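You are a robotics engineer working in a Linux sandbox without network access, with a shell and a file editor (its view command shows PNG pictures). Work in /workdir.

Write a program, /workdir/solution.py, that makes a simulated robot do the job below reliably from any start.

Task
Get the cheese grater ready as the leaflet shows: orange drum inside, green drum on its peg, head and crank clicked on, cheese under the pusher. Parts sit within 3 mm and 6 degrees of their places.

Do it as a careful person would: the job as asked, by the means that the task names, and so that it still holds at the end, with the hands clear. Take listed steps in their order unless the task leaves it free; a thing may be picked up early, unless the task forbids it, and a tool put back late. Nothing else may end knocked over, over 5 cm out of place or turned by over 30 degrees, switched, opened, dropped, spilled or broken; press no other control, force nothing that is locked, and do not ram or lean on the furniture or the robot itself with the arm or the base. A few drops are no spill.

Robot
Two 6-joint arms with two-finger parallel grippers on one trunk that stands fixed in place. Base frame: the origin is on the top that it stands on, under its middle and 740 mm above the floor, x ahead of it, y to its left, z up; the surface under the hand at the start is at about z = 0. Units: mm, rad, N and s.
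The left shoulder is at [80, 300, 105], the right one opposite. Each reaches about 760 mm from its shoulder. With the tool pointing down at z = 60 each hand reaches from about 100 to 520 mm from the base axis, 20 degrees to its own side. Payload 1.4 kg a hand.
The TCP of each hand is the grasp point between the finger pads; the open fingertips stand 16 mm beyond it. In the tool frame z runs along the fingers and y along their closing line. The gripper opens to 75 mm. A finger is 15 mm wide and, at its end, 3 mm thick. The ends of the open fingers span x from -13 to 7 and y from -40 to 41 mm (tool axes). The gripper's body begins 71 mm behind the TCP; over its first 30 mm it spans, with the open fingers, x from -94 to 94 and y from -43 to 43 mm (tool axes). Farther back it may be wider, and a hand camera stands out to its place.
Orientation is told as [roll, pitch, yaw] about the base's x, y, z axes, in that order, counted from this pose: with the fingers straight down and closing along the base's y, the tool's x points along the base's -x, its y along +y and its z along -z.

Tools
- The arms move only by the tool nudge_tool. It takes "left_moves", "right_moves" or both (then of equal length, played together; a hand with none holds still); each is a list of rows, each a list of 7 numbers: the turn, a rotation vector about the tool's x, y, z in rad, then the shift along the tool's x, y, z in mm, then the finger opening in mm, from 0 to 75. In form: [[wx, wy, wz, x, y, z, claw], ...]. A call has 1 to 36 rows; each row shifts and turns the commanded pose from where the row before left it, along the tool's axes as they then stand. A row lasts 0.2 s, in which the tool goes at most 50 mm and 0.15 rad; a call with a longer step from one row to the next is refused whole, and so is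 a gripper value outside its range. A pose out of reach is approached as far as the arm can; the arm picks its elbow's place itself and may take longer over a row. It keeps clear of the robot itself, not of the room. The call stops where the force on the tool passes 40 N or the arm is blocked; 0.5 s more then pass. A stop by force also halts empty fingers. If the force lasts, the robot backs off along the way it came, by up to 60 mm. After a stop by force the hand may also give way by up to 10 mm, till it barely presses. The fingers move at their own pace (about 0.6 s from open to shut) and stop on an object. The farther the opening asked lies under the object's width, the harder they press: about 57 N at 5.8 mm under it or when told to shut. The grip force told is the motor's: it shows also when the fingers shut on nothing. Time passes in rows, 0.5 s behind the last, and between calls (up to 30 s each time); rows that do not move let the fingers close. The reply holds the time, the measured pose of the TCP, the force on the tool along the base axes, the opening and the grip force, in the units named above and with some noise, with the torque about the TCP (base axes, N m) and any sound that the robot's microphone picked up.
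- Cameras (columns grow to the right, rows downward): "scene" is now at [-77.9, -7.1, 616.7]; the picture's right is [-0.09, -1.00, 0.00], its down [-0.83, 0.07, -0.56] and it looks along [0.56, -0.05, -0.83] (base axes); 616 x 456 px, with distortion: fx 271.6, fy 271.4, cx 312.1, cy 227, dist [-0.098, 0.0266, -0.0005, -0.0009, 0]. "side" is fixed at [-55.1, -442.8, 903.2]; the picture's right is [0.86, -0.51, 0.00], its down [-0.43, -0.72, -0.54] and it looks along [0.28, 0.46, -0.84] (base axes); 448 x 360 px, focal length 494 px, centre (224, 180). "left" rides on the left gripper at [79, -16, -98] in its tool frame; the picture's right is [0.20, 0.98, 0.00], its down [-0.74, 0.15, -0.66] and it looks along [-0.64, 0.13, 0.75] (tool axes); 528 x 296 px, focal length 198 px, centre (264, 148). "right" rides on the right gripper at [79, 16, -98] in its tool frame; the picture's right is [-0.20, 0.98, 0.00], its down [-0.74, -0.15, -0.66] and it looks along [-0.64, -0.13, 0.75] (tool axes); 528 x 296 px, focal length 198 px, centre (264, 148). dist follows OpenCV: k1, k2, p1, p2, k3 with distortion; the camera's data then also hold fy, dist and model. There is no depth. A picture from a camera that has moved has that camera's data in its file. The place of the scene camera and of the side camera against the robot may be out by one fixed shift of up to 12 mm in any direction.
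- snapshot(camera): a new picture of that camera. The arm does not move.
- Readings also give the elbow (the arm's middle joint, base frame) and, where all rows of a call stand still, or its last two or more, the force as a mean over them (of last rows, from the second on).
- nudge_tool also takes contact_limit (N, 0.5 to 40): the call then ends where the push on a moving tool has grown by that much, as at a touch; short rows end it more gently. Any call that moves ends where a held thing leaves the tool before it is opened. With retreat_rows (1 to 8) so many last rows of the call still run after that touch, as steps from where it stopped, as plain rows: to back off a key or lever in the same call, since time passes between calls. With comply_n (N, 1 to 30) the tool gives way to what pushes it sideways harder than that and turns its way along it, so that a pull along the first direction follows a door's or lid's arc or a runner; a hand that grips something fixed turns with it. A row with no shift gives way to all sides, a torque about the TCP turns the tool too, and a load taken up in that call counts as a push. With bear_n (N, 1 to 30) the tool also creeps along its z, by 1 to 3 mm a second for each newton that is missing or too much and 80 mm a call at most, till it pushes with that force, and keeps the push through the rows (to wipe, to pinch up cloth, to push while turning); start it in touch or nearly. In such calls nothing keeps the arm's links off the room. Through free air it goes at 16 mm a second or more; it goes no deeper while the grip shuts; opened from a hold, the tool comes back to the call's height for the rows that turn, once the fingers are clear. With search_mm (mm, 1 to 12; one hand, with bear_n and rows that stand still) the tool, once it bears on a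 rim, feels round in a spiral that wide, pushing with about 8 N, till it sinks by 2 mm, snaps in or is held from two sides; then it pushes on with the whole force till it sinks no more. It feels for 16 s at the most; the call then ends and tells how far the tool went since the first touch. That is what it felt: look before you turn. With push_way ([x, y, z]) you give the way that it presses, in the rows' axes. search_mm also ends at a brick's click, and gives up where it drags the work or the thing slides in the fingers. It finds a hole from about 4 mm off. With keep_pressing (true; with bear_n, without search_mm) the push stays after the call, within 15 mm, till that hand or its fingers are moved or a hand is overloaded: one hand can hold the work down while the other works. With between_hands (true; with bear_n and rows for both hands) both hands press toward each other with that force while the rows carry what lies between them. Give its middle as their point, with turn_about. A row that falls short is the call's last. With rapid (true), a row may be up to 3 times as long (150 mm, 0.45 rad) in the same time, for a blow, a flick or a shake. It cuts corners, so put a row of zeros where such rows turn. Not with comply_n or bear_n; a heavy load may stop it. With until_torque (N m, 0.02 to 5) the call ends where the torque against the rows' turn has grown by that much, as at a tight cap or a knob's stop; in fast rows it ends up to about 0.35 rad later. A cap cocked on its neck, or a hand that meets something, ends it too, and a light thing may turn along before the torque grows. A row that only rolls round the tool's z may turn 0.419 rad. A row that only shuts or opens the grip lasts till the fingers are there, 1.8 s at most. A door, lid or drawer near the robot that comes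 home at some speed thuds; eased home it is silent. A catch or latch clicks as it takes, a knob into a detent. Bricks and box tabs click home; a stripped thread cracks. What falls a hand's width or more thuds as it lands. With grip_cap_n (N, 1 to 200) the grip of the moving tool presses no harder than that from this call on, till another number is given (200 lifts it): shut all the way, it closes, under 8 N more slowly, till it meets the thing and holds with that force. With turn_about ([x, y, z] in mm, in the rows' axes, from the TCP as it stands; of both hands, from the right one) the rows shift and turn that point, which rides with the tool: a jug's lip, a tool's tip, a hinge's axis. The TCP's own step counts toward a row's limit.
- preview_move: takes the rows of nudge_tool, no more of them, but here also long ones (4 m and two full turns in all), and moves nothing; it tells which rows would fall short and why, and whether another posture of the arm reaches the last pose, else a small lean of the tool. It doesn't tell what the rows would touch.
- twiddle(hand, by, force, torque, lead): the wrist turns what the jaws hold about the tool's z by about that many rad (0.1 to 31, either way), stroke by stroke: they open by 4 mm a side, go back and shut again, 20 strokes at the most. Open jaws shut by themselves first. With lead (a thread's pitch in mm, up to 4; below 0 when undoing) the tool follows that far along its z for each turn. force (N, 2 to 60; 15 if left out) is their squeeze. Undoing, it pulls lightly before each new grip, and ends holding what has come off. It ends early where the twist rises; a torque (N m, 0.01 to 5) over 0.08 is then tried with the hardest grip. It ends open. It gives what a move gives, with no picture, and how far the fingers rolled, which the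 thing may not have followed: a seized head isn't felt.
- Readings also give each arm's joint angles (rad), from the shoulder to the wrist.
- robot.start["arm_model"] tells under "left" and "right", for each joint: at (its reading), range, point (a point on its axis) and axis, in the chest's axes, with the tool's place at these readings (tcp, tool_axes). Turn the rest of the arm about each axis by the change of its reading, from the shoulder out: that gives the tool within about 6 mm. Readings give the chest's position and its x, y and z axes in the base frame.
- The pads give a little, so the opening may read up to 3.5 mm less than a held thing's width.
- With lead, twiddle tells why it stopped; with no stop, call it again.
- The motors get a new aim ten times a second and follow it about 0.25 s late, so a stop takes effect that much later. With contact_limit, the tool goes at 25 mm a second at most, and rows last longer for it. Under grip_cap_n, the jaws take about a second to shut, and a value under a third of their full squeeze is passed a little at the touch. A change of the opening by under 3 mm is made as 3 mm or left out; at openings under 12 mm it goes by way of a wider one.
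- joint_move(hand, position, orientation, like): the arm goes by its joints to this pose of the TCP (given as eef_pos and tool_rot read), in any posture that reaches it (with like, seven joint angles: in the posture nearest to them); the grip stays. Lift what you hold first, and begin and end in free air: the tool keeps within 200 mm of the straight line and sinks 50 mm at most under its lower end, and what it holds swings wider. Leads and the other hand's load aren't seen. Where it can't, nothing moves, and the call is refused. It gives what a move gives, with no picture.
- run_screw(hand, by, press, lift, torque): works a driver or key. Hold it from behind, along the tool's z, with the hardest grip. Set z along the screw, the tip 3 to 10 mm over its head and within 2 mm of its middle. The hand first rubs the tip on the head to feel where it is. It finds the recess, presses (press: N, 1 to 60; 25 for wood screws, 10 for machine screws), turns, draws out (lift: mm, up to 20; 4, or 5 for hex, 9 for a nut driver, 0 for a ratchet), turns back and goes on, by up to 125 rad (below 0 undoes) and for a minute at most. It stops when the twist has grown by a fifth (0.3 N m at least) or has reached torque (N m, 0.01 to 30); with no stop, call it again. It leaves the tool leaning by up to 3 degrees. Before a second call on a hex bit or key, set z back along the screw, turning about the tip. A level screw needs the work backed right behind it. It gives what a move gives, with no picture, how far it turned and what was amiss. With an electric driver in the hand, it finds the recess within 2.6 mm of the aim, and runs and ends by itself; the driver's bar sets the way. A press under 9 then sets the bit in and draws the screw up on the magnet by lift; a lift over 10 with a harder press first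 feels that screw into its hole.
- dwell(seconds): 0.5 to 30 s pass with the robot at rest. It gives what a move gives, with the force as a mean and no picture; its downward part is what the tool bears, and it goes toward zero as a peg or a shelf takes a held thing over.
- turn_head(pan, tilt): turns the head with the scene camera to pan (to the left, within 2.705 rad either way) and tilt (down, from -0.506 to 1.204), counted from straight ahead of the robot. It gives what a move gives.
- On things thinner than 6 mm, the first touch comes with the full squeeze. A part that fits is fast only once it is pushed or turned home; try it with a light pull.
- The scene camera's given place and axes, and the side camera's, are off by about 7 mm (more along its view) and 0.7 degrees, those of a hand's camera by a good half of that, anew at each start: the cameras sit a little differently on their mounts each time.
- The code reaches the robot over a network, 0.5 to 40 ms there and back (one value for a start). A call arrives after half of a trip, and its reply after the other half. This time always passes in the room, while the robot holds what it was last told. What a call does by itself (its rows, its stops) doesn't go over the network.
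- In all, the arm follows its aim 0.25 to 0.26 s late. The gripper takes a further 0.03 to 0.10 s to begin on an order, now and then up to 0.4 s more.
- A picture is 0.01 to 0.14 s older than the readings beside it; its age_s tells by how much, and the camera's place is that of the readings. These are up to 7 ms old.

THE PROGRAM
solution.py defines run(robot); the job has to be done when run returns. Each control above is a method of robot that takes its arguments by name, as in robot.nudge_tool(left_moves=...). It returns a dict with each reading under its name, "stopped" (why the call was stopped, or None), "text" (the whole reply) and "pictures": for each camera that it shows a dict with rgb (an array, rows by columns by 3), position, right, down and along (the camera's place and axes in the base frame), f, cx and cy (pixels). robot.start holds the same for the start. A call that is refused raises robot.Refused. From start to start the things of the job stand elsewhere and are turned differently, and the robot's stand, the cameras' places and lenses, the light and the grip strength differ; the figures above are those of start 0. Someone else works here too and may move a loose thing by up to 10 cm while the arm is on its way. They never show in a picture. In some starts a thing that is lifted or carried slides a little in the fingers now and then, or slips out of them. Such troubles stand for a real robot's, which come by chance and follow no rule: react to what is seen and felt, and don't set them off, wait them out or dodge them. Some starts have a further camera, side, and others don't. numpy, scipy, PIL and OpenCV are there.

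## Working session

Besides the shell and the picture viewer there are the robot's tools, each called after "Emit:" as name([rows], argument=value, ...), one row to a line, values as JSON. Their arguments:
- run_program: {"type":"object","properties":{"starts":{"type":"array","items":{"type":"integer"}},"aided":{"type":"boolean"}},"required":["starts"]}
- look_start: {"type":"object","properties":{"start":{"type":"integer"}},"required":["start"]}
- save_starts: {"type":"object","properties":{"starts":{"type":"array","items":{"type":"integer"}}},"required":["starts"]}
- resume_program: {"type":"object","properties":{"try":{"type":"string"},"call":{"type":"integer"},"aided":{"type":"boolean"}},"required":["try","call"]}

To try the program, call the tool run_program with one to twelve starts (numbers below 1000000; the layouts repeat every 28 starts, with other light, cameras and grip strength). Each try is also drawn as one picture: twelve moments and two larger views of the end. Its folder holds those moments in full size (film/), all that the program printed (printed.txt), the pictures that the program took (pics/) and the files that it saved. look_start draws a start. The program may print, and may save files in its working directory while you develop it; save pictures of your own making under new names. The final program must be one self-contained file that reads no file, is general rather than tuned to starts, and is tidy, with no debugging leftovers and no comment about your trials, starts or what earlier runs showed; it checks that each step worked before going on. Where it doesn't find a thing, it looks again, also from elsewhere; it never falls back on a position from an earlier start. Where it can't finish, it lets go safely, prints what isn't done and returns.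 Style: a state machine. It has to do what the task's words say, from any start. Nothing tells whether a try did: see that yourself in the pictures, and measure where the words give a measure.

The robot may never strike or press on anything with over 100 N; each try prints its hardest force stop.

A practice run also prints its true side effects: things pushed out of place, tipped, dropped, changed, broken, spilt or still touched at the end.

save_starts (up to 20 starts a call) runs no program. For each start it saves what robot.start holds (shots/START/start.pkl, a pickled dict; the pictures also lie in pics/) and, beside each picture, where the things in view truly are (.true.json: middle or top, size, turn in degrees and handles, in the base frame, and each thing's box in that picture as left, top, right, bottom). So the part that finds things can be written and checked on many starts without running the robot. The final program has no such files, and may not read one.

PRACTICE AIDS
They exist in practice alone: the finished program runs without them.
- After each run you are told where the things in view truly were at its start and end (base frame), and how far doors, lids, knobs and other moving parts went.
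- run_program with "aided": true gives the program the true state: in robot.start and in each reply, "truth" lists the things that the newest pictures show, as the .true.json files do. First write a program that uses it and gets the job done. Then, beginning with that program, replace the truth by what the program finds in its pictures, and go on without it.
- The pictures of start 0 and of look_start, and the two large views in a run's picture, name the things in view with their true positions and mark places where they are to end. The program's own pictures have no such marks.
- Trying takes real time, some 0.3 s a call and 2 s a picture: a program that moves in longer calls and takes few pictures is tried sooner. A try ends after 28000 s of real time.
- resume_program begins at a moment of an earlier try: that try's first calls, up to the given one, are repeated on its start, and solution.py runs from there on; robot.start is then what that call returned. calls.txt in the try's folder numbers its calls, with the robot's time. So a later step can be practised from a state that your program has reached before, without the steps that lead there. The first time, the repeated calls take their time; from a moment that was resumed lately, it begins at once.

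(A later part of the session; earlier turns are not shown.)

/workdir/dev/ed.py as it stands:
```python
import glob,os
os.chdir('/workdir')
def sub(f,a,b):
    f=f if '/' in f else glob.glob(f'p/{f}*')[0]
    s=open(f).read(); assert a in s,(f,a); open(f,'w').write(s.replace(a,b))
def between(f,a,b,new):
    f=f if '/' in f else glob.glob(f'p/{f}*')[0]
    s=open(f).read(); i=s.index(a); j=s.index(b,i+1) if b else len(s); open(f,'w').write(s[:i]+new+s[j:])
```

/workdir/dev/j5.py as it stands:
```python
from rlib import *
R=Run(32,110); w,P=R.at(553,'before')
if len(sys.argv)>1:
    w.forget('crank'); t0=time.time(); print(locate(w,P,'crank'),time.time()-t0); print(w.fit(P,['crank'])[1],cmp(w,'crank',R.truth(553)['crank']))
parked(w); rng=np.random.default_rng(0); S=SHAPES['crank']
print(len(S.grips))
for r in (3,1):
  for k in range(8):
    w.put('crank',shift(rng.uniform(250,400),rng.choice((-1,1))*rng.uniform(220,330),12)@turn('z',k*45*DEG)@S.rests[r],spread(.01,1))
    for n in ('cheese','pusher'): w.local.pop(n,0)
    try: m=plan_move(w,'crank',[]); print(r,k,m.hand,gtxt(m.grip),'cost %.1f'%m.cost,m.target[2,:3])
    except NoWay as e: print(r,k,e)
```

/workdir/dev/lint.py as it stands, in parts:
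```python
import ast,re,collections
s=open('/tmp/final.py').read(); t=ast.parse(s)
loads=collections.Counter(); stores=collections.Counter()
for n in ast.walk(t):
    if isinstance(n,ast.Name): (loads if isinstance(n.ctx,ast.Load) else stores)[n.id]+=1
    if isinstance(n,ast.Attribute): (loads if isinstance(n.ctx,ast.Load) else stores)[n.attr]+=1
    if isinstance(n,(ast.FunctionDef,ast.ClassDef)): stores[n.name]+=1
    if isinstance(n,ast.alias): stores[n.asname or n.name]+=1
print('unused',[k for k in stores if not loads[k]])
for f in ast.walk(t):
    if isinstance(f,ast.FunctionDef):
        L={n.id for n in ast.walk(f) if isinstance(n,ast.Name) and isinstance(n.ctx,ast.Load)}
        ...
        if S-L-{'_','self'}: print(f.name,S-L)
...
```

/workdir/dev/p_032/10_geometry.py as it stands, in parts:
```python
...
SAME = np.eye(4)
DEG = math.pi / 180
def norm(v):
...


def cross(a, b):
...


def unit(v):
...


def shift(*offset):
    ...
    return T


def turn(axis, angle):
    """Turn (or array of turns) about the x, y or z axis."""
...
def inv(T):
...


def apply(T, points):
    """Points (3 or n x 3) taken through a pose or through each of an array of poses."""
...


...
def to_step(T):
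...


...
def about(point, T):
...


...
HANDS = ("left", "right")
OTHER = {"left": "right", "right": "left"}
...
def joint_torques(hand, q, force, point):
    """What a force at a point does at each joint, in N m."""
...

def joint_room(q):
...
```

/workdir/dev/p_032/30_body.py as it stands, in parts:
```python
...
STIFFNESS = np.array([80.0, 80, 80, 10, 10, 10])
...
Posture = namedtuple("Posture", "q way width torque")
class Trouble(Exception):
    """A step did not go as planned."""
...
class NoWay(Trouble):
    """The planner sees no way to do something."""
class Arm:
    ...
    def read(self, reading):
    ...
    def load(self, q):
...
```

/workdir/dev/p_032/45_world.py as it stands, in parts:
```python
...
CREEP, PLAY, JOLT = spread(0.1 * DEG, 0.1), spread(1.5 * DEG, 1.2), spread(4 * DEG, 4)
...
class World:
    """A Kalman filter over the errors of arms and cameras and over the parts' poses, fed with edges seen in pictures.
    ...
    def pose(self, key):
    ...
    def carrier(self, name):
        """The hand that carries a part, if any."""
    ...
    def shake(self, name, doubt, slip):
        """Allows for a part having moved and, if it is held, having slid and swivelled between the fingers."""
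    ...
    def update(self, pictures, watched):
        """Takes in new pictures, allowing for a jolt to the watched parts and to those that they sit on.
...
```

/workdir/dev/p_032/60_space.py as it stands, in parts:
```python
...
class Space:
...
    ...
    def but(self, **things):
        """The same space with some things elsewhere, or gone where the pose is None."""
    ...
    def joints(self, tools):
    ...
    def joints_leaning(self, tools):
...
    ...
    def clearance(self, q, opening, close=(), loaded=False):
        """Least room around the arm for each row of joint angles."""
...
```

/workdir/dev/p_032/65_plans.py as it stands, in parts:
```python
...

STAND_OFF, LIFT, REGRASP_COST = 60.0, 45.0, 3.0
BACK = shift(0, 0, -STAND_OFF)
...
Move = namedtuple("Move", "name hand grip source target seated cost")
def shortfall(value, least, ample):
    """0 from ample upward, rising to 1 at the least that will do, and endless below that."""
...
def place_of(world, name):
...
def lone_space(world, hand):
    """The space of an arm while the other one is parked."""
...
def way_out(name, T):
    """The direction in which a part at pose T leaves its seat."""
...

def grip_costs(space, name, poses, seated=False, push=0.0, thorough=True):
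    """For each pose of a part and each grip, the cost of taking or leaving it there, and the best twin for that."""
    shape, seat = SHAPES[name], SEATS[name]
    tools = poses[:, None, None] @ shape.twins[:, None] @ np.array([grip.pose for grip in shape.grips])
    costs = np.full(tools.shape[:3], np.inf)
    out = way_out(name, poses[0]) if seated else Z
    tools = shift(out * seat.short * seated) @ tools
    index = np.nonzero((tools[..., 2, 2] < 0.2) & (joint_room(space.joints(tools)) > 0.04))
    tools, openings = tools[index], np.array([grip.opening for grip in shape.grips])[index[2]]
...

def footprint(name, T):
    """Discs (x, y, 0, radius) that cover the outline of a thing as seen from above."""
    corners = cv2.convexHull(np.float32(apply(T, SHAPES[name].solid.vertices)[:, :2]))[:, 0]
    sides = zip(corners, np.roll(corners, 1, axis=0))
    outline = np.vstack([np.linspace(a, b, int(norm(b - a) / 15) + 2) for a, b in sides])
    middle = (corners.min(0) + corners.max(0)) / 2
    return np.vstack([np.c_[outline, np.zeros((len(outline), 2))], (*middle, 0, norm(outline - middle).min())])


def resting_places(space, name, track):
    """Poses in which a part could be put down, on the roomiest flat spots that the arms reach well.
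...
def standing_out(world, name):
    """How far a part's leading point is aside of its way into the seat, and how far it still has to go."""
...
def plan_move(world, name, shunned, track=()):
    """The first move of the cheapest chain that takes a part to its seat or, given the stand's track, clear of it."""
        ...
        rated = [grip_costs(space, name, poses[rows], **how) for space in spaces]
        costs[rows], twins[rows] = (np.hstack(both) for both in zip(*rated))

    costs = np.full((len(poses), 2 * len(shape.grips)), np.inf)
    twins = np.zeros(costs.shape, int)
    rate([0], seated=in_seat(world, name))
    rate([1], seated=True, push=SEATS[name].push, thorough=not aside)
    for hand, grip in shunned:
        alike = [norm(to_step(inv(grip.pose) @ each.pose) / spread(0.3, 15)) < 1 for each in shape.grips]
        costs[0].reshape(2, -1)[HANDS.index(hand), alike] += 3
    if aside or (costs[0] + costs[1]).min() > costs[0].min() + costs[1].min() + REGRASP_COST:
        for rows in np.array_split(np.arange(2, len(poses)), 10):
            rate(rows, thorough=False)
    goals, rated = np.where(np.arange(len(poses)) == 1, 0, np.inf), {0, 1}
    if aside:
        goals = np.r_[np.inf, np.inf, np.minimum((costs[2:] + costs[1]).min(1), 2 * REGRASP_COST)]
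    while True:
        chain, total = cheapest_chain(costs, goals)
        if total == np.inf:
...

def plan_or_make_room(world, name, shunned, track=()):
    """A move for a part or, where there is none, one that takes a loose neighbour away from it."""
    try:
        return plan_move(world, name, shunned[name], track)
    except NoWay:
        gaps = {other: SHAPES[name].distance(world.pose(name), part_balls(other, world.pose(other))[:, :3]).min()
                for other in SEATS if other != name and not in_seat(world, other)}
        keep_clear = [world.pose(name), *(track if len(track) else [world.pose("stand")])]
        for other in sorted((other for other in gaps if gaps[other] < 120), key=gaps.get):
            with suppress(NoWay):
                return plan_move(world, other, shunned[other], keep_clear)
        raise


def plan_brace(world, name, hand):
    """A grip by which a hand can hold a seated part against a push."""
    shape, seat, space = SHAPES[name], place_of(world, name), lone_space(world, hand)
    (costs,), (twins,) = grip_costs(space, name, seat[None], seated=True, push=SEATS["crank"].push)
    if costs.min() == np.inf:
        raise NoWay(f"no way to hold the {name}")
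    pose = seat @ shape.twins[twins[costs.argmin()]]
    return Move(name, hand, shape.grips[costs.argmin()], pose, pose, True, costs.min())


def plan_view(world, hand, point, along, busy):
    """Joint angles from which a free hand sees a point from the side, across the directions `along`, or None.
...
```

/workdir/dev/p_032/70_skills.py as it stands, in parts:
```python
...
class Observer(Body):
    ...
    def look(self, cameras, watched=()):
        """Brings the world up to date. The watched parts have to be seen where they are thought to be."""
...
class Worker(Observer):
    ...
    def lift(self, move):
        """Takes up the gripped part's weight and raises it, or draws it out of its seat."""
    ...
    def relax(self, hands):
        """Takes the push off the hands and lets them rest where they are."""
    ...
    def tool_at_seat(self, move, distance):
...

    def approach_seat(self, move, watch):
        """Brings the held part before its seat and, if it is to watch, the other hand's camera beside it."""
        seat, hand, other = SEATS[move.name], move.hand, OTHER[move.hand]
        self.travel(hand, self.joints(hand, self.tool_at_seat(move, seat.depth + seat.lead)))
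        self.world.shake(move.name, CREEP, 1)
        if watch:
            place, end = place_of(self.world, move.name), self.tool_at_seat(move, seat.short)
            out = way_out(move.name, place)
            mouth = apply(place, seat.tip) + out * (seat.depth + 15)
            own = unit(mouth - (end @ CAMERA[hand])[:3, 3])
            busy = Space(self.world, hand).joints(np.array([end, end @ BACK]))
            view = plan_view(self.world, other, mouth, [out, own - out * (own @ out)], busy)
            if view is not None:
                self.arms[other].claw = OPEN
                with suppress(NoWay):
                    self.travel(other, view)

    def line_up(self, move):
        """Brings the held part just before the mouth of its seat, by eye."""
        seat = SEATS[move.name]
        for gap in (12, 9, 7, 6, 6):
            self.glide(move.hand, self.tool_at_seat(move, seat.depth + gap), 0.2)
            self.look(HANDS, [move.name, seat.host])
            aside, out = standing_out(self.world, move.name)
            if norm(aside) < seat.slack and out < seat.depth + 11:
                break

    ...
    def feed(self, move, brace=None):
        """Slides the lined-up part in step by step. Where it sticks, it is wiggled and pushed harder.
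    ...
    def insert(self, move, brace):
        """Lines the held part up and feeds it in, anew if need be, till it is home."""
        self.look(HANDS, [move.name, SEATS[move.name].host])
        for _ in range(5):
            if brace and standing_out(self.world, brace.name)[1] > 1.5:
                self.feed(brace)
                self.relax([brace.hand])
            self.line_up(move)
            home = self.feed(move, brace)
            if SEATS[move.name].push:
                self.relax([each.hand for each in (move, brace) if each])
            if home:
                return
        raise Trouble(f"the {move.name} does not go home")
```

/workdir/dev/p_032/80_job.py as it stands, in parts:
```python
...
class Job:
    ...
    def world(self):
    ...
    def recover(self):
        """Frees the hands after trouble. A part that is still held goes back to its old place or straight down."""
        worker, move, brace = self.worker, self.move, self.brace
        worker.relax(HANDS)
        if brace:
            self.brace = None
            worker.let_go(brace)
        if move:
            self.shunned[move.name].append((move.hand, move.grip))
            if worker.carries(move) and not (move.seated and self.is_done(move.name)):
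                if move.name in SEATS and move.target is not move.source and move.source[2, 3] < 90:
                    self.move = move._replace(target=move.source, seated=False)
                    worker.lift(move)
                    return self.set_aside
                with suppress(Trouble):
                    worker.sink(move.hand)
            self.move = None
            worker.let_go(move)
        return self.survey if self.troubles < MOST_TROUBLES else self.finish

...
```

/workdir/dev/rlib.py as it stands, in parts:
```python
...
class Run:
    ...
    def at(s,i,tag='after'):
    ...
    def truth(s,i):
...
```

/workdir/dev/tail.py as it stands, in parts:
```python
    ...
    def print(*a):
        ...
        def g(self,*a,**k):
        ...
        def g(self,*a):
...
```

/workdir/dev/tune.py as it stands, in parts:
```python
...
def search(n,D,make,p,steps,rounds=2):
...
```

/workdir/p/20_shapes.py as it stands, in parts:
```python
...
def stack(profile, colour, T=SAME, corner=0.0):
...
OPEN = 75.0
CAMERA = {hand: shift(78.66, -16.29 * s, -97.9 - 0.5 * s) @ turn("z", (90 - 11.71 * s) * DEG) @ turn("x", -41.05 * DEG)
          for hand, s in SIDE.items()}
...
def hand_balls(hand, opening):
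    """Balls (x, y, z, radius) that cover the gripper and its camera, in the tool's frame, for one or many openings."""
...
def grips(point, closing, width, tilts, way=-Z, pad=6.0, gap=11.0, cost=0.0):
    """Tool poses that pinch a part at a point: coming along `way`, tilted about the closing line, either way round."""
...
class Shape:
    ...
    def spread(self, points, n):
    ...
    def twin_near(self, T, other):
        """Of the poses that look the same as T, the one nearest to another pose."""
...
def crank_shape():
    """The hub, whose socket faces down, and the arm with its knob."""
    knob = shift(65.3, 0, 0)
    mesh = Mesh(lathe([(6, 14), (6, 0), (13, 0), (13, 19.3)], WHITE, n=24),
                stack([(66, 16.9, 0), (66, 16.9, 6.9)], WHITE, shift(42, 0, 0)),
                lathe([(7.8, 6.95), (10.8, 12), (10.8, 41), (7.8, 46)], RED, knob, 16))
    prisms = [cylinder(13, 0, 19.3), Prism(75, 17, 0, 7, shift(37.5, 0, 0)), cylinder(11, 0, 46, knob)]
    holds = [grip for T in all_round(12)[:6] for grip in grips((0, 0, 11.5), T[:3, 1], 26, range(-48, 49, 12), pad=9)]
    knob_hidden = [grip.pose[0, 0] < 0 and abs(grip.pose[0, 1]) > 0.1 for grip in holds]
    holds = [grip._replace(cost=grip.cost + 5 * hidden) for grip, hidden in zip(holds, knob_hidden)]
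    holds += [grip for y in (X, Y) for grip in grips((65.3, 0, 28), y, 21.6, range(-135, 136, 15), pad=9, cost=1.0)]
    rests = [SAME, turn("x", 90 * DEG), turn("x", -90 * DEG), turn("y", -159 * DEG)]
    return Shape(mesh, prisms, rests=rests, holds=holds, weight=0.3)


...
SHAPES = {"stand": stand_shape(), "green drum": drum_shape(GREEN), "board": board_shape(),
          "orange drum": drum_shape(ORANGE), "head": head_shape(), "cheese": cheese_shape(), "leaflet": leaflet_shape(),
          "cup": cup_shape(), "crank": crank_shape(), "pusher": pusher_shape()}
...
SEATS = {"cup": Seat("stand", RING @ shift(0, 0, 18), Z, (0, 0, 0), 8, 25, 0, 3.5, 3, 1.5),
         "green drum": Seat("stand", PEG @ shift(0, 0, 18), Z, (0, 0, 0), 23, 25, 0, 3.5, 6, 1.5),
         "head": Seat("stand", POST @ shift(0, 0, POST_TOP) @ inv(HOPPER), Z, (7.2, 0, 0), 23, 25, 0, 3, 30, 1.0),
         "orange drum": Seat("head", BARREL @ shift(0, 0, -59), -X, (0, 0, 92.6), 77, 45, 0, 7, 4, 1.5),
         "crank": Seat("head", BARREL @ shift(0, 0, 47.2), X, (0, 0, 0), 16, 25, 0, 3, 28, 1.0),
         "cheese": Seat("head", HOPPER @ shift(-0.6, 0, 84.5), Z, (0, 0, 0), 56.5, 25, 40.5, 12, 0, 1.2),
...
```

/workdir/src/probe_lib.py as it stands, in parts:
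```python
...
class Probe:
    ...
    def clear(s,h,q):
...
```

```bash
cd /workdir/dev; python3 - <<'E'
from ed import *
sub('20','''    rests = [SAME, turn("x", 90 * DEG), turn("x", -90 * DEG), turn("y", -159''','''    holds += grips((42, 0, 3.5), Y, 17, range(-40, 41, 20), Z, pad=9)
    rests = [SAME, turn("x", 90 * DEG), turn("x", -90 * DEG), turn("y", -159''')
sub('65','''def plan_or_make_room(world, name, shunned, track=()):
    """A move for a part or, where there is none, one that takes a loose neighbour away from it."""
    try:
        return plan_move(world, name, shunned[name], track)
''','''def plan_rolling(world, name):
    """A move that sets a part down aslant, so that it rolls from its back onto its side."""
    shape, source, moves = SHAPES[name], world.pose(name), []
    for rolled in source @ about(shape.mesh.centre, turn("x", np.array([0.65, -0.65]))):
        before, after = (apply(T, shape.mesh.vertices)[:, 2].min() for T in (source, rolled))
        target = shift(0, 0, before - after) @ rolled
        for hand in HANDS:
            costs = sum(grip_costs(lone_space(world, hand), name, T[None])[0][0] for T in (source, target))
            moves.append(Move(name, hand, shape.grips[costs.argmin()], source, target, False, costs.min()))
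    best = min(moves, key=attrgetter("cost"))
    if best.cost == np.inf:
        raise NoWay(f"no way to turn the {name} over")
    return best


def plan_or_make_room(world, name, shunned, track=()):
    """A move for a part or, where there is none, one that takes a loose neighbour away from it."""
    try:
        if name == "crank" and world.pose(name)[2, 2] < -0.7:
            return plan_rolling(world, name)
        return plan_move(world, name, shunned[name], track)
''')
E
sed -i "s/m=plan_move(w,'crank',\[\])/m=plan_or_make_room(w,'crank',{n:[] for n in SHAPES})/; s/for r in (3,1)/for r in (3,)/; s/w.local.pop(n,0)/pass/" j5.py; OMP_NUM_THREADS=1 python3 j5.py; cd ..; grep -nE '^[A-Z!]' runs/032_start106/trace.txt | cut -c1-170 | sed -n '20,200p'
```

```text
115
3 0 left w17 at[43, 0, 1] z[-0.34, 0.0, 0.94] cost 0.3 [ 0.36 -0.56 -0.74]
3 1 right w17 at[43, 0, 1] z[-0.34, 0.0, 0.94] cost 3.3 [ 0.36  0.56 -0.74]
3 2 left w17 at[43, 0, 1] z[-0.34, 0.0, 0.94] cost 0.6 [ 0.36 -0.56 -0.74]
3 3 left w17 at[43, 0, 1] z[-0.34, 0.0, 0.94] cost 0.4 [ 0.36 -0.56 -0.74]
3 4 left w17 at[42, 0, 1] z[0.0, 0.0, 1.0] cost 0.1 [ 0.36 -0.56 -0.74]
3 5 right w17 at[42, 0, 1] z[0.0, 0.0, 1.0] cost 3.4 [ 0.36 -0.56 -0.74]
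3 6 right w17 at[43, 0, 1] z[-0.34, 0.0, 0.94] cost 1.5 [ 0.36  0.56 -0.74]
3 7 left w17 at[43, 0, 1] z[-0.34, 0.0, 0.94] cost 2.1 [ 0.36  0.56 -0.74]
132:CHOOSE [185] t=358 cpu=75
133:TAKE [185] t=358 cpu=76 orange drum left seated=True cost 5.2 w58 at(-7.3 0.0 -0.4) z(0.1 0.4 -0.9)->(0.3 -0.5 -0.8) (160.4 457.3 30.3)->(285.5 60.0 157.4)
139:FIT [195] t=380 cpu=78
140:!!   [196] ROBOT stopped in row 25 (left hand): the held thing left the tool; the commanded pose is now the measured one ['heard: thud, thud', 'heard: thud, thud']
141:!! fit: stopped in row 25 (left hand): the held thing left the tool; the commanded pose is now the measured one
142:RECOVER [196] t=387 cpu=78
145:SURVEY [201] t=394 cpu=78
154:CHOOSE [230] t=457 cpu=90
155:TAKE [230] t=457 cpu=92 orange drum left seated=False cost 28.8 w13 at(3.9 0.0 113.6) z(0.7 -0.5 -0.6)->(0.7 0.4 -0.6) (657.9 318.3 28.9)->(357.4 255.2 41.4)
161:!!   [240] ROBOT stopped in row 6 (left hand): the held thing left the tool; the commanded pose is now the measured one []
162:!! take: stopped in row 6 (left hand): the held thing left the tool; the commanded pose is now the measured one
163:RECOVER [240] t=479 cpu=93
166:SURVEY [245] t=485 cpu=93
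175:CHOOSE [276] t=558 cpu=103
176:TAKE [276] t=558 cpu=106 orange drum left seated=False cost 7.0 w54 at(4.6 0.0 79.9) z(0.6 -0.3 -0.7)->(0.3 -0.6 -0.8) (678.2 366.9 30.4)->(320.2 292.6 41.4)
184:SET_ASIDE [290] t=581 cpu=108
187:RELEASE [295] t=592 cpu=109
191:CHOOSE [301] t=598 cpu=110
192:TAKE [301] t=598 cpu=111 orange drum left seated=True cost 2.7 w58 at(7.3 0.0 -0.4) z(-0.1 0.4 -0.9)->(0.7 -0.6 -0.5) (319.9 290.8 43.4)->(285.4 59.9 157.4)
198:FIT [310] t=611 cpu=112
220:RELEASE [343] t=650 cpu=118
224:CHOOSE [349] t=656 cpu=119
225:TAKE [349] t=656 cpu=121 crank right seated=True cost 7.0 w26 at(-5.3 0.0 18.8) z(0.6 -0.1 -0.8)->(0.2 0.8 -0.6) (293.1 -123.0 12.5)->(261.5 -43.6 156.9)
231:FIT [360] t=683 cpu=123
304:!! fit: the crank does not go home
305:RECOVER [467] t=780 cpu=143
308:SET_ASIDE [473] t=788 cpu=143
310:!! set_aside: a pose is out of the right arm's reach
311:RECOVER [477] t=808 cpu=146
312:!!   [480] ROBOT None ["right hand out of reach, approached as far as the arm can: row 1 (row 1: the arm can't take that pose from this posture; short by 0.0 mm and 0
315:!! recover: a pose is out of the right arm's reach
316:RECOVER [481] t=813 cpu=146
317:!!   [482] ROBOT stopped in row 2 (right hand): the force on the tool passed its limit at 40 N (the readings are from after the stop); the commanded pose is now the m
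318:SURVEY [482] t=814 cpu=146
327:CHOOSE [513] t=892 cpu=158
328:TAKE [513] t=892 cpu=161 crank right seated=False cost 8.6 w22 at(65.3 -4.5 35.8) z(0.2 0.5 -0.9)->(0.5 -0.0 -0.9) (281.8 -126.6 12.5)->(335.0 -343.4 0.0)
333:SET_ASIDE [520] t=910 cpu=162
336:RELEASE [525] t=920 cpu=163
340:CHOOSE [531] t=925 cpu=163
341:TAKE [531] t=925 cpu=164 crank right seated=True cost 2.5 w26 at(-1.9 0.0 20.3) z(0.0 -0.2 -1.0)->(0.4 0.9 -0.2) (338.6 -343.7 2.0)->(237.8 -34.9 159.5)
346:FIT [538] t=937 cpu=164
478:!!   [681] ROBOT None ['heard: snap']
482:RELEASE [684] t=1168 cpu=199
490:CHOOSE [697] t=1182 cpu=200
491:TAKE [697] t=1182 cpu=200 cheese right seated=True cost 0.2 w36 at(-6.4 0.0 38.7) z(0.6 -0.2 -0.8)->(0.3 0.6 -0.8) (442.3 -260.1 13.2)->(254.5 2.0 182.3)
496:FIT [705] t=1200 cpu=201
508:RELEASE [721] t=1222 cpu=204
512:CHOOSE [727] t=1228 cpu=205
513:TAKE [727] t=1228 cpu=206 pusher left seated=False cost 5.4 w52 at(0.0 0.0 62.0) z(-0.0 -0.0 -1.0)->(0.0 0.0 -1.0) (185.1 265.8 12.8)->(320.0 240.0 11.7)
519:SET_ASIDE [737] t=1246 cpu=207
521:!!   [740] ROBOT stopped in row 5 (left hand): the held thing left the tool; the commanded pose is now the measured one []
522:!! set_aside: stopped in row 5 (left hand): the held thing left the tool; the commanded pose is now the measured one
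523:RECOVER [740] t=1251 cpu=207
526:SURVEY [745] t=1257 cpu=207
535:CHOOSE [776] t=1331 cpu=217
536:TAKE [776] t=1331 cpu=217 pusher left seated=True cost 0.5 w52 at(0.0 3.1 60.6) z(0.7 0.4 -0.7)->(0.7 -0.3 -0.6) (330.1 231.3 13.4)->(254.5 1.2 218.7)
541:FIT [783] t=1347 cpu=218
553:RELEASE [799] t=1365 cpu=221
557:CHOOSE [805] t=1371 cpu=222
558:FINISH [805] t=1371 cpu=222
559:REPORT [807] t=1380 cpu=222
560:!! The grater is ready.
```

```bash
cd /workdir; sed -n '231,262p;300,318p' runs/032_start106/trace.txt | grep -vE '\] (head)' | sed 's/ LOW.*//' | cut -c1-150; cd dev; OMP_NUM_THREADS=1 python3 rlib.py 32 106 374 392 475
```

```text
FIT [360] t=683 cpu=123
  [362] orange drum 0.80/52 aside(-0.1 0.0 -0.4) out -0.3 ang 0.3 TRUE(0.4 0.5 -1.7) err(-4.1 4.0 2.4) dyaw 0.0 tilt 90.1/90
  [364] orange drum 0.83/44 aside(-0.1 0.0 -0.4) out -0.3 ang 0.2 TRUE(0.4 0.5 -1.7) err(-4.2 3.9 2.2) dyaw 0.0 tilt 90.0/90
  [365] claw left 0 -> 57.0 force 50.3
  [368] crank 0.33/138 aside(-1.0 0.2 -6.5) out 43.4 ang 1.0 TRUE(-1.0 -10.9 -1.1) err(-13.3 -27.3 -3.9) dyaw 138.3 tilt 89.0/131
  [372] crank 0.62/112 aside(-1.9 0.5 6.2) out 41.4 ang 42.5 TRUE(-1.0 -10.9 -1.1) err(-4.2 0.9 1.2) dyaw 0.8 tilt 131.8/131
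    line up
  [375] crank 0.84/110 aside(0.4 -0.1 9.0) out 40.0 ang 2.0 TRUE(-9.0 -38.9 7.9) err(-3.9 2.6 2.8) dyaw -15.6 tilt 88.4/88
  [378] crank 0.83/109 aside(1.1 -0.2 7.3) out 37.4 ang 1.7 TRUE(-8.0 -35.9 7.9) err(-3.9 3.4 1.8) dyaw -24.3 tilt 89.0/89
  [381] crank 0.87/109 aside(2.2 -0.4 8.1) out 36.2 ang 1.5 TRUE(-5.8 -37.2 8.9) err(-3.1 4.3 1.9) dyaw -24.2 tilt 88.6/89
  [384] crank 0.89/107 aside(2.3 -0.4 7.6) out 35.8 ang 1.4 TRUE(-5.8 -36.2 8.9) err(-3.2 3.9 1.7) dyaw -24.9 tilt 88.4/89
  [387] crank 0.86/107 aside(2.4 -0.5 6.4) out 35.1 ang 1.8 TRUE(-4.8 -37.2 9.9) err(-3.3 4.3 -0.2) dyaw -24.8 tilt 87.7/88
  [390] crank 0.89/107 aside(5.6 -1.5 5.8) out 33.8 ang 2.6 TRUE(-4.8 -37.2 10.9) err(-3.4 5.1 -1.4) dyaw -23.5 tilt 87.4/88
    line up
  [394] crank 0.89/108 aside(6.0 -1.5 8.4) out 34.9 ang 1.6 TRUE(-2.8 -37.2 10.9) err(-4.3 3.7 1.4) dyaw -7.6 tilt 88.7/89
  [397] crank 0.88/108 aside(6.7 -1.8 5.8) out 33.0 ang 1.6 TRUE(-3.8 -36.2 10.9) err(-3.1 4.7 -1.4) dyaw -16.7 tilt 88.0/89
  [400] crank 0.85/107 aside(5.1 -1.4 4.9) out 32.5 ang 0.8 TRUE(-4.7 -35.5 10.9) err(-3.5 4.8 -1.0) dyaw -18.6 tilt 87.8/89
  [403] crank 0.85/107 aside(4.0 -0.9 5.4) out 33.4 ang 2.0 TRUE(-4.3 -37.2 11.9) err(-2.6 4.9 -1.1) dyaw -17.0 tilt 86.8/88
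  [406] crank 0.84/107 aside(3.8 -0.8 5.9) out 33.5 ang 1.2 TRUE(-4.3 -36.2 11.9) err(-3.0 4.1 -0.3) dyaw -15.7 tilt 86.3/88
  [463] crank 0.84/105 aside(3.9 -1.1 7.4) out 35.0 ang 1.6 TRUE(-8.6 -37.4 14.9) err(-3.8 3.3 0.6) dyaw -8.4 tilt 85.5/87
  [466] crank 0.82/105 aside(3.6 -1.0 7.4) out 35.3 ang 1.7 TRUE(-8.6 -37.4 14.9) err(-4.4 3.2 0.7) dyaw -7.7 tilt 85.5/87
!! fit: the crank does not go home
RECOVER [467] t=780 cpu=143
  [470] claw left 62 -> 61.8 force 0.2
  [471] claw left 75 -> 74.7 force 0.0
SET_ASIDE [473] t=788 cpu=143
  [477] crank 0.83/107 err(-1.6 5.8 -6.1) dyaw 0.2 tilt 7.0/7
!! set_aside: a pose is out of the right arm's reach
RECOVER [477] t=808 cpu=146
!!   [480] ROBOT None ["right hand out of reach, approached as far as the arm can: row 1 (row 1: the arm can't take that pose from this posture; short
  [480] claw right 30 -> 29.6 force 0.0
  [481] claw right 48 -> 47.4 force 0.0
!! recover: a pose is out of the right arm's reach
RECOVER [481] t=813 cpu=146
!!   [482] ROBOT stopped in row 2 (right hand): the force on the tool passed its limit at 40 N (the readings are from after the stop); the commanded p
SURVEY [482] t=814 cpu=146
```

View /workdir/dev/v.png

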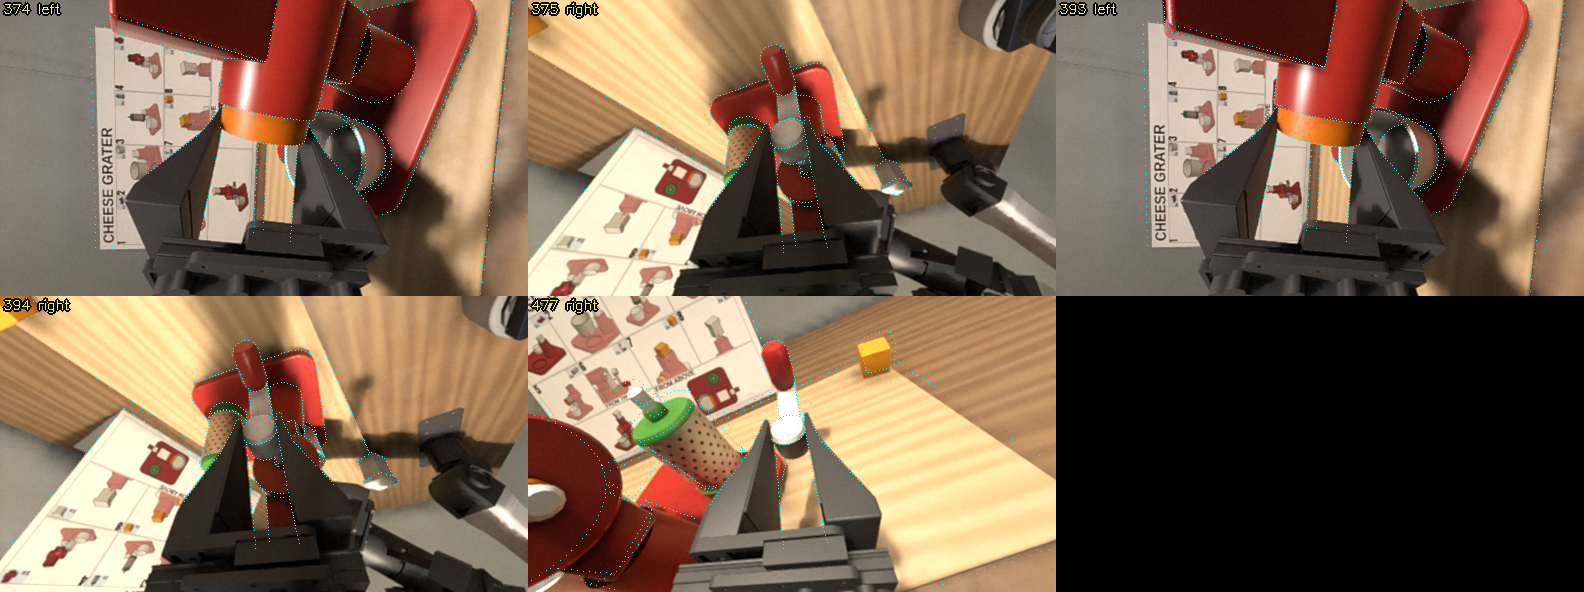

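```bash
cd /workdir; cat p/60_space.py; cat /tmp/w32.txt /tmp/w31.txt | grep -E '^(ALL|112|113)'
```

```text
# ---------------------------------------------------------------- free space and routes

MIRROR = {hand: np.array([s, 1, 1, 1, s, s]) for hand, s in SIDE.items()}
PARKED = np.array([-0.1, -0.67, 1.7, 1.42, 0.12, -0.82])
UPWARD = np.array([0, -0.35, -0.25, 0, 0, 0])
OVERVIEWS = np.array([(0.14, 0.3, 1.28, 1.42, -0.6, 1.9), (-1.04, -0.3, 1.69, 1.42, -0.21, 0.91),
                      (-1.18, -0.33, 1.67, 1.42, 0.63, -1.89), (-0.43, -0.18, 0.99, 1.33, -0.14, -1.65),
                      (-0.42, 0.33, 0.81, 1.09, -0.5, -1.9), (-0.38, -0.7, 2.02, 1.42, 0.66, -1.9), PARKED])
NEAREST_WALLS, WALL_MARGIN = np.array([660.0, 430]), 12.0
TALLEST_PART, LEAST_WRIST_REACH, PARKING_ROOM = 160.0, 40.0, 25.0


def is_parked(hand, q):
    return abs(q - PARKED * MIRROR[hand]).max() < 0.1


def ball_gaps(points, balls):
    """Distance from each point to the nearest of some balls."""
    points, centres = np.float32(points), np.float32(balls[..., :3])
    squares = (norm(points)[..., None] ** 2 + norm(centres)[..., None, :] ** 2
               - 2 * points @ np.swapaxes(centres, -1, -2))
    return (np.sqrt(np.maximum(squares, 0)) - np.float32(balls[..., None, :, 3])).min(-1)


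def part_balls(name, T):
    return np.c_[apply(T, SHAPES[name].points), np.full(len(SHAPES[name].points), 2)]


class Space:
    """One arm's true kinematics and all that is in its way; `other` is the other arm's posture, if not as now."""

    def __init__(self, world, hand, other=None):
        self.hand, self.base, self.zero = hand, world.base(hand), world.joint_errors(hand, world.postures[hand])[0]
        self.things = {name: world.pose(name) for name in world.local if world.carrier(name) != hand}
        self.floor, self.walls = (0, world.walls - WALL_MARGIN) if self.things else (TALLEST_PART, NEAREST_WALLS)
        self.load = np.vstack([np.zeros((0, 4)), *[part_balls(name, inv(world.pose(hand)) @ world.pose(name))
                                                   for name in world.local if world.carrier(name) == hand]])
        self.balls = TRUNK_BALLS
        self.avoid_other(world, world.postures[OTHER[hand]].q if other is None else other)

    def avoid_other(self, world, q):
        hand = OTHER[self.hand]
        centres, radii = robot_balls(hand, q + world.error(hand, "zero"), hand_balls(hand, world.postures[hand].width))
        radii = radii + PARKING_ROOM * is_parked(hand, q)
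        self.balls = np.vstack([self.balls, np.c_[apply(world.base(hand), centres), radii]])

    def but(self, **things):
        """The same space with some things elsewhere, or gone where the pose is None."""
        space = copy(self)
        space.things = {name: T for name, T in {**self.things, **things}.items() if T is not None}
        return space

    def joints(self, tools):
        return inverse(self.hand, inv(self.base) @ tools) - self.zero

    def joints_leaning(self, tools):
        """Joint angles for tool poses, with the tool leaning outward where the wrist cannot bend far enough."""
        q = self.joints(tools)
        pivot = shift(tools[..., :3, 3]) @ turn("z", q[..., 0])
        lean = np.clip(1.6 * (JOINT_HIGH[3] - 0.045 - q[..., 3]), -0.2, 0)
        return self.joints(pivot @ turn("y", lean) @ inv(pivot) @ tools)

    def tool(self, q):
        return self.base @ forward(self.hand, q + self.zero)

    def gaps(self, points, radii, close=()):
        """Room around balls. Things that may come close, and the table with its board, seem several times as far."""
        flat, radii = points.reshape(-1, 3), np.broadcast_to(radii, points.shape[:-1]).ravel()
        gaps = np.minimum((flat[:, 2] - self.floor - radii) * (4 if "board" in close else 1),
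                          (self.walls - flat[:, :2]).min(1) - radii)
        for name, T in self.things.items():
            shape = SHAPES[name]
            near = np.flatnonzero((abs(apply(inv(T), flat) - shape.mesh.centre) - shape.mesh.half).max(1) - radii < 60)
            room = shape.distance(T, flat[near]) - radii[near]
            gaps[near] = np.minimum(gaps[near], room * (4 if name in close else 1))
        return gaps.reshape(points.shape[:-1])

    def clearance(self, q, opening, close=(), loaded=False):
        """Least room around the arm for each row of joint angles."""
        in_tool = hand_balls(self.hand, opening)
        centres, radii = robot_balls(self.hand, q + self.zero, np.vstack([in_tool, self.load]) if loaded else in_tool)
        centres = apply(self.base, centres)
        upper, tool = len(ARM_BALLS[1]), sum(map(len, ARM_BALLS.values()))
        own = np.dstack([centres[:, :upper + 3], np.broadcast_to(radii[:upper + 3], (len(q), upper + 3))])
        wrist = link_frames(self.hand, q * (0, 1, 1, 1, 1, 1))[4][:, 0, 3] - BASE[self.hand][0, 3]
        as_read = apply(forward(self.hand, q), in_tool[..., :3])
        as_read[..., 1] = abs(as_read[..., 1])
        return np.min([wrist - LEAST_WRIST_REACH, self.gaps(centres[:, upper - 2:], radii[upper - 2:], close).min(1),
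                       (ball_gaps(centres[:, upper - 1:], self.balls) - radii[upper - 1:]).min(1),
                       (ball_gaps(centres[:, tool:], own) - radii[tool:]).min(1),
                       (ARM_FOOT.distance(BASE["left"], as_read).T - in_tool[..., 3]).min(1)], axis=0)

    def route(self, start, goal, opening):
        """Corners of a way for the arm and its load that keeps well clear of things, except where its ends do not."""
        rng, ends = np.random.default_rng(0), np.array([start, goal])
        room_at_ends = self.clearance(ends, opening, loaded=True)

        def toll(a, b):
            q = np.linspace(a, b, int(joint_distance(a, b) / 12) + 3)
            room = self.clearance(q, opening, loaded=True)
            needed = (room_at_ends - 2 + margin / 150 * joint_distance(q[:, None], ends)).min(1)
            return np.inf if (room < np.minimum(needed, margin)).any() else np.maximum(50 - room, 0).sum() * 0.8

        def scatter(count, width):
            nodes = start + rng.uniform(-0.2, 1.2, (count, 1)).clip(0, 1) * (goal - start)
            nodes += rng.uniform(0.1, 1, (count, 1)) * rng.normal(UPWARD, width / JOINT_LEVERS, (count, 6))
            return np.clip(nodes, JOINT_LOW + 0.06, JOINT_HIGH - 0.06)

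        raised = self.joints_leaning(np.vstack([shift(0, 0, up) @ self.tool(ends) @ shift(0, 0, -back)
                                                for up, back in ((40, 0), (90, 0), (0, 50))]))
        raised = np.clip(raised, JOINT_LOW + 0.04, JOINT_HIGH - 0.04)
        usual = np.vstack([raised, PARKED * MIRROR[self.hand], scatter(60, 90)])
        usual = usual[self.clearance(usual, opening, loaded=True) > 12]
        for margin, hard in ((20, False), (20, True), (10, True)):
            nodes = explore(ends, scatter(700, 300), toll) if hard else usual
            corners = cheapest_way(np.vstack([ends, *nodes]), toll)
            if corners is not None:
                return corners
        raise NoWay(f"no free way for the {self.hand} arm")


def explore(ends, targets, toll):
    """Grows trees of free ways from both ends toward the targets; returns the nodes of the first two ways that meet."""
    def nearest(tree, q):
        return tree[joint_distance(np.array([way[-1] for way in tree]), q).argmin()]

    trees = [[[end]] for end in ends]
    for target in targets:
        trees.reverse()
        way = nearest(trees[0], target)
        node = way[-1] + (target - way[-1]) * 130 / max(130, joint_distance(target, way[-1]))
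        if toll(way[-1], node) < np.inf:
            trees[0].append(way + [node])
            other = nearest(trees[1], node)
            if toll(node, other[-1]) < np.inf:
                return [*way[1:], node, *other[1:]]
    return []


def cheapest_way(nodes, toll):
    """The nodes that lead from the first to the second. A leg's toll is asked only once it lies on the best way."""
    costs = joint_distance(nodes[:, None], nodes) + 120
    asked, best = np.zeros(costs.shape, bool), (np.inf, None)
    for attempt in range(250):
        total, before = dijkstra(costs, indices=0, return_predecessors=True)
        if total[1] >= best[0] or (attempt > 40 and best[1] is not None):
            break
        way = [1]
        while way[0] != 0:
            way.insert(0, before[way[0]])
        for a, b in zip(way, way[1:]):
            if not asked[a, b]:
                asked[a, b] = asked[b, a] = True
                costs[a, b] = costs[b, a] = costs[a, b] + toll(nodes[a], nodes[b])
        best = min(best, (costs[way[:-1], way[1:]].sum(), nodes[way[1:]]), key=lambda option: option[0])
    return best[1]


112 cup 1.1/1.5 gre 0.7/0.8 hea 2.4/5.5 tilt 1.0
113 cup 1.3/1.8 gre 1.1/1.4 hea 1.9/2.8 ora 1.3/1.9 cra 0.8/1.3 che 0.6/0.9 pus 0.7/1.2 tilt 0.5
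ALL cup(9) 0.68/0.99/1.6 gre(9) 0.62/0.93/1.4 hea(8) 1.03/1.77/3.0 ora(7) 0.95/1.79/4.3 cra(7) 1.21/1.75/3.0 che(7) 0.70/0.93/1.1 pus(6) 0.90/1.34/1.7
```

```bash
cd /workdir/dev; python3 - <<'E'
from ed import *
between('65','def grip_costs(','def footprint(','''def grip_costs(space, name, poses, seated=False, push=0.0, thorough=True, holds=None):
    """For each pose of a part and each grip, the cost of taking or leaving it there, and the best twin for that."""
    seat, holds = SEATS[name], holds or SHAPES[name].grips
    tools = poses[:, None, None] @ SHAPES[name].twins[:, None] @ np.array([grip.pose for grip in holds])
    costs = np.full(tools.shape[:3], np.inf)
    out = way_out(name, poses[0]) if seated else Z
    tools = shift(out * seat.short * seated) @ tools
    index = np.nonzero((tools[..., 2, 2] < 0.2) & (joint_room(space.joints(tools)) > 0.04))
    tools, openings = tools[index], np.array([grip.opening for grip in holds])[index[2]]
    travel = seat.depth + seat.lead - seat.short if seated else LIFT
    raised = np.stack([shift(out * travel / 2) @ tools, shift(out * travel) @ tools])
    backed = np.stack([tools @ shift(0, 0, -STAND_OFF / 3), tools @ BACK])
    q = np.vstack([space.joints(tools[None]), space.joints_leaning(backed),
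                   space.joints(raised) if seated else space.joints_leaning(raised)])
    cost = 3.5 * shortfall(joint_room(q).min(0), 0.025, 0.25) + 2 * shortfall(q[..., 2].min(0), 0, 1.0)
    cost += np.array([grip.cost for grip in holds])[index[2]] + 0.15 * abs(q[0, :, 5])
    balls = hand_balls(space.hand, openings)
    cost += shortfall((apply(tools, balls[..., :3])[..., 2] - balls[..., 3]).min(1), 0, 1)
    fit = np.flatnonzero(cost < np.inf)
    if thorough and len(fit):
        space = space.but(**{name: shift(out * seat.short * seated) @ poses[0]})
        close, widths = ("board", name, seated and seat.host), np.array([grip.width for grip in holds])[index[2]]
        room = np.min([space.but(**{name: None}).clearance(q[0, fit], widths[fit], SHAPES),
                       *[space.clearance(each[fit], openings[fit], close) for each in q]], axis=0)
        cost[fit] += 8 * shortfall(room, 0, 28) + 20 * shortfall(room, 0, 6)
        for k in fit if push > 10 else ():
            tip = apply(poses[0], seat.tip)
            give = joint_torques(space.hand, q[0, k], -out * push, tip) / STIFFNESS
            cost[k] += 3 * shortfall(joint_room(q[0, k] + give), 0.02, 0.2) + 2 * norm(give)
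            cost[k] += shortfall(-norm(cross(tools[k, :3, 3] - tip, out)), -25, -10)
    costs[index] = cost
    return costs.min(1), costs.argmin(1)


def much_alike(grip, other):
    return norm(to_step(inv(grip.pose) @ other.pose) / spread(0.3, 15)) < 1


def present_grip(world, move):
    """A move's grip as the held part now sits in the fingers."""
    held = inv(world.pose(move.hand)) @ world.pose(move.name)
    return move.grip._replace(pose=inv(SHAPES[move.name].twin_near(held, inv(move.grip.pose))))


def can_still_seat(world, move):
    """Whether the hand has room at the seat, however the part has shifted in its fingers."""
    grip, space, place = present_grip(world, move), lone_space(world, move.hand), place_of(world, move.name)
    return much_alike(grip, move.grip) or grip_costs(space, move.name, place[None], True, holds=[grip])[0].min() < np.inf


''')
sub('65','''        alike = [norm(to_step(inv(grip.pose) @ each.pose) / spread(0.3, 15)) < 1 for each in shape.grips]
        costs[0].reshape(2, -1)[HANDS.index(hand), alike] += 3
''','''        costs[0].reshape(2, -1)[HANDS.index(hand), [much_alike(grip, each) for each in shape.grips]] += 3
''')
sub('65','''def plan_brace(''','''def plan_return(world, move):
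    """A move that puts a held part back where it was or, if it no longer sits right for that, on another spot."""
    space, grip = lone_space(world, move.hand), present_grip(world, move)
    poses = resting_places(space, move.name, [world.pose("stand")])
    costs = grip_costs(space, move.name, poses, thorough=False, holds=[grip])[0][:, 0]
    costs += 2 * REGRASP_COST * abs(poses[:, 2, 2] - move.source[2, 2])
    for pose in (move.source, *poses[costs.argsort()[:12]]):
        cost, twin = (each.item() for each in grip_costs(space, move.name, pose[None], holds=[grip]))
        if cost < np.inf and pose[2, 3] < HIGHEST_REST:
            pose = pose @ SHAPES[move.name].twins[twin]
            return move._replace(grip=grip, source=pose, target=pose, seated=False)
    raise NoWay(f"no place to put the {move.name} down")


def plan_brace(''')
sub('65','STAND_OFF, LIFT, REGRASP_COST = 60.0, 45.0, 3.0','STAND_OFF, LIFT, HIGHEST_REST, REGRASP_COST = 60.0, 45.0, 90.0, 3.0')
sub('80','''                if move.name in SEATS and move.target is not move.source and move.source[2, 3] < 90:
                    self.move = move._replace(target=move.source, seated=False)
                    worker.lift(move)
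                    return self.set_aside
''','''                if move.name in SEATS and move.target is not move.source:
                    with suppress(NoWay):
                        self.move = plan_return(self.world, move)
                        worker.lift(move)
                        return self.set_aside
''')
between('70','    def approach_seat(','    def line_up(','''    def watch(self, move, eye):
        """Brings the free hand's camera to where it sees the seat's mouth from another side than a camera at `eye`."""
        seat, other, place = SEATS[move.name], OTHER[move.hand], place_of(self.world, move.name)
        out, end = way_out(move.name, place), self.tool_at_seat(move, seat.short)
        mouth = apply(place, seat.tip) + out * (seat.depth + 15)
        sight = unit(mouth - eye[:3, 3])
        busy = Space(self.world, move.hand).joints(np.array([end, end @ BACK]))
        view = plan_view(self.world, other, mouth, [out, sight - out * (sight @ out)], busy)
        if view is not None:
            self.arms[other].claw = OPEN
            with suppress(NoWay):
                self.travel(other, view)

    def approach_seat(self, move, watch):
        """Brings the held part before its seat and, if it is to watch, the other hand's camera beside it."""
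        seat = SEATS[move.name]
        self.travel(move.hand, self.joints(move.hand, self.tool_at_seat(move, seat.depth + seat.lead)))
        self.world.shake(move.name, CREEP, 1)
        if watch:
            self.watch(move, self.tool_at_seat(move, seat.short) @ CAMERA[move.hand])

''')
sub('70','''        """Lines the held part up and feeds it in, anew if need be, till it is home."""
        self.look(HANDS, [move.name, SEATS[move.name].host])
        for _ in range(5):
            if brace and standing_out(self.world, brace.name)[1] > 1.5:
                self.feed(brace)
                self.relax([brace.hand])
''','''        """Lines the held part up and feeds it in till it is home, if need be anew and watched from another side."""
        other = OTHER[move.hand]
        self.look(HANDS, [move.name, SEATS[move.name].host])
        for attempt in range(5):
            if not can_still_seat(self.world, move):
                raise Trouble(f"the {move.name} has shifted too far in the fingers")
            if brace and standing_out(self.world, brace.name)[1] > 1.5:
                self.feed(brace)
                self.relax([other])
            if not brace and attempt in (2, 4):
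                self.watch(move, self.world.pose(other) @ CAMERA[other])
''')
E
cat > seg.py <<'E'
"""replays the saved segments /tmp/ws with MOD"""
from rlib import *
import re
if os.environ.get('MOD'): exec(open(os.environ['MOD']).read(),vars(sys.modules['plib']))
np.set_printoptions(precision=1); res={}; key=None
J=[]; _j=World.jolt
def jolt(self,n):
    if self is w and not self.carrier(n): J.append(n[:3])
    _j(self,n)
World.jolt=jolt
for f in sorted(glob.glob('/tmp/ws/*.pkl')):
    run,s,part=f[8:-4].split('_')
    if part not in sys.argv[3]: continue
    if key!=(run,s): R=Run(run,s); ev=pickle.load(open(R.dir+'/events.pkl','rb')); key=(run,s)
    k0,w=pickle.load(open(f,'rb')); errs=[]; J.clear()
    while R.snaps[k0-2][0].count(','): k0-=2; w=None
    if w is None: w=R.at(R.snaps[k0][1],'before')[0]
    for k in range(k0,k0+12):
        x=R.snaps[k]
        for j,name,args in ev:
            if j==k>k0: getattr(w,name)(*(({h:Posture(*v) for h,v in args[0].items()},) if name=='follow' else args))
        if not x[0].startswith('before'): continue
        wb,P=R.at(x[1],'before')
        if len(R.watched)!=2: break
        w.update(P,R.watched); t=R.truth(x[1]); C=lambda n:apply(w.pose(n),SHAPES[n].mesh.centre)
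        n,h=R.watched; e=C(n)-C(h)-(np.array(t[n]['centre'])-t[h]['centre']); u=way_out(n,place_of(w,n)); errs.append(norm(e-u*(e@u)))
    res.setdefault(part,[]).append((s,np.mean(errs[1:]),'*'*len(J)))
for p,L in res.items(): print(p,'mean %.2f'%np.mean([l[1] for l in L]),' '.join('%s:%.1f%s'%l for l in L))
E
ls /tmp/ws | wc -l; tail -n 3 /tmp/w32.txt; pgrep -f whole.py
```

```text
100
112 cup 1.1/1.5 gre 0.7/0.8 hea 2.4/5.5 tilt 1.0
113 cup 1.3/1.8 gre 1.1/1.4 hea 1.9/2.8 ora 1.3/1.9 cra 0.8/1.3 che 0.6/0.9 pus 0.7/1.2 tilt 0.5
114 cup 1.1/1.6 gre 0.5/0.9 hea 1.1/1.6 ora 2.0/2.7 cra 1.1/1.4 che 1.4/1.6 pus 0.6/1.1 tilt 0.3
14469
```

```bash
cd /workdir/dev; pkill -f whole.py; cat > j6.py <<'E'
from rlib import *
import re
for run,s in ((32,106),(32,110),(32,112),(32,115),(32,109),(32,111),(31,95),(31,99)):
    R=Run(run,s); L=open(R.dir+'/trace.txt').read()
    for m in re.finditer(r'TAKE \[(\d+)\] t=\d+ cpu=\d+ ([a-z ]+?) (left|right) seated=True cost \S+ w(\d+) at\((.*?)\).*?\n(RELEASE|RECOVER) \[(\d+)\]',L,re.S):
        if 'line up' not in m[0]: continue
        n,h=m[2],m[3]; S=SHAPES[n]; i=int(re.search(r'FIT \[(\d+)',m[0])[1]); w,_=R.at(i); src=R.at(int(m[1])+1)[0].pose(n)
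        gs=[g for g in S.grips if norm(g.pose[:3,3]-np.array(m[5].split(),float))<.2]
        mv=min((Move(n,h,g,src,src,True,0) for g in gs),key=lambda v:norm(to_step(inv(v.grip.pose)@present_grip(w,v).pose)[:3]))
        w,_=R.at(int(m[7])-2); d=to_step(inv(mv.grip.pose)@present_grip(w,mv).pose); ok=can_still_seat(w,mv)
        try: r=plan_return(w,mv); t=f'{norm(r.target[:3,3]-src[:3,3]):.0f}'
        except NoWay: t='none'
        if not ok or t!='0' or norm(d/spread(.3,15))>.6: print(s,n,'turned %.0f slid %.0f'%(norm(d[:3])/DEG,norm(d[3:])),ok,t)
E
export OMP_NUM_THREADS=1; python3 j6.py & python3 fake.py 0 7 2>&1 | tail -5; wait; cd ..; cat p/*.py > /tmp/final.py; python3 dev/lint.py
```

```text
106 crank turned 43 slid 5 False none
106 crank turned 15 slid 2 True 0
110 crank turned 16 slid 11 False 220
110 crank turned 18 slid 7 False none
115 crank turned 11 slid 6 True none
115 cheese turned 1 slid 2 True 25
111 cheese turned 2 slid 3 True 25
95 crank turned 10 slid 3 True 0
99 crank turned 14 slid 3 True 0
0 27s [192, 1793] sta~R4 cupR0 greR0 heaL1 oraL4 cra~R9 craR7 cheL1 pus~L4 pusL0 The grater is ready.
7 37s [232, 2277] cup~R0 pus~L1 sta~R3 cupR0 greR0 hea~R5 heaL2 ora~R9 oraL3 cra~R9 craR7 cheR3 pusL0 The grater is ready.
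unused ['_']
long Counter({115: 57, 120: 12})
no doc ['__init__', '__init__', '__init__', '__init__', 'run']
```

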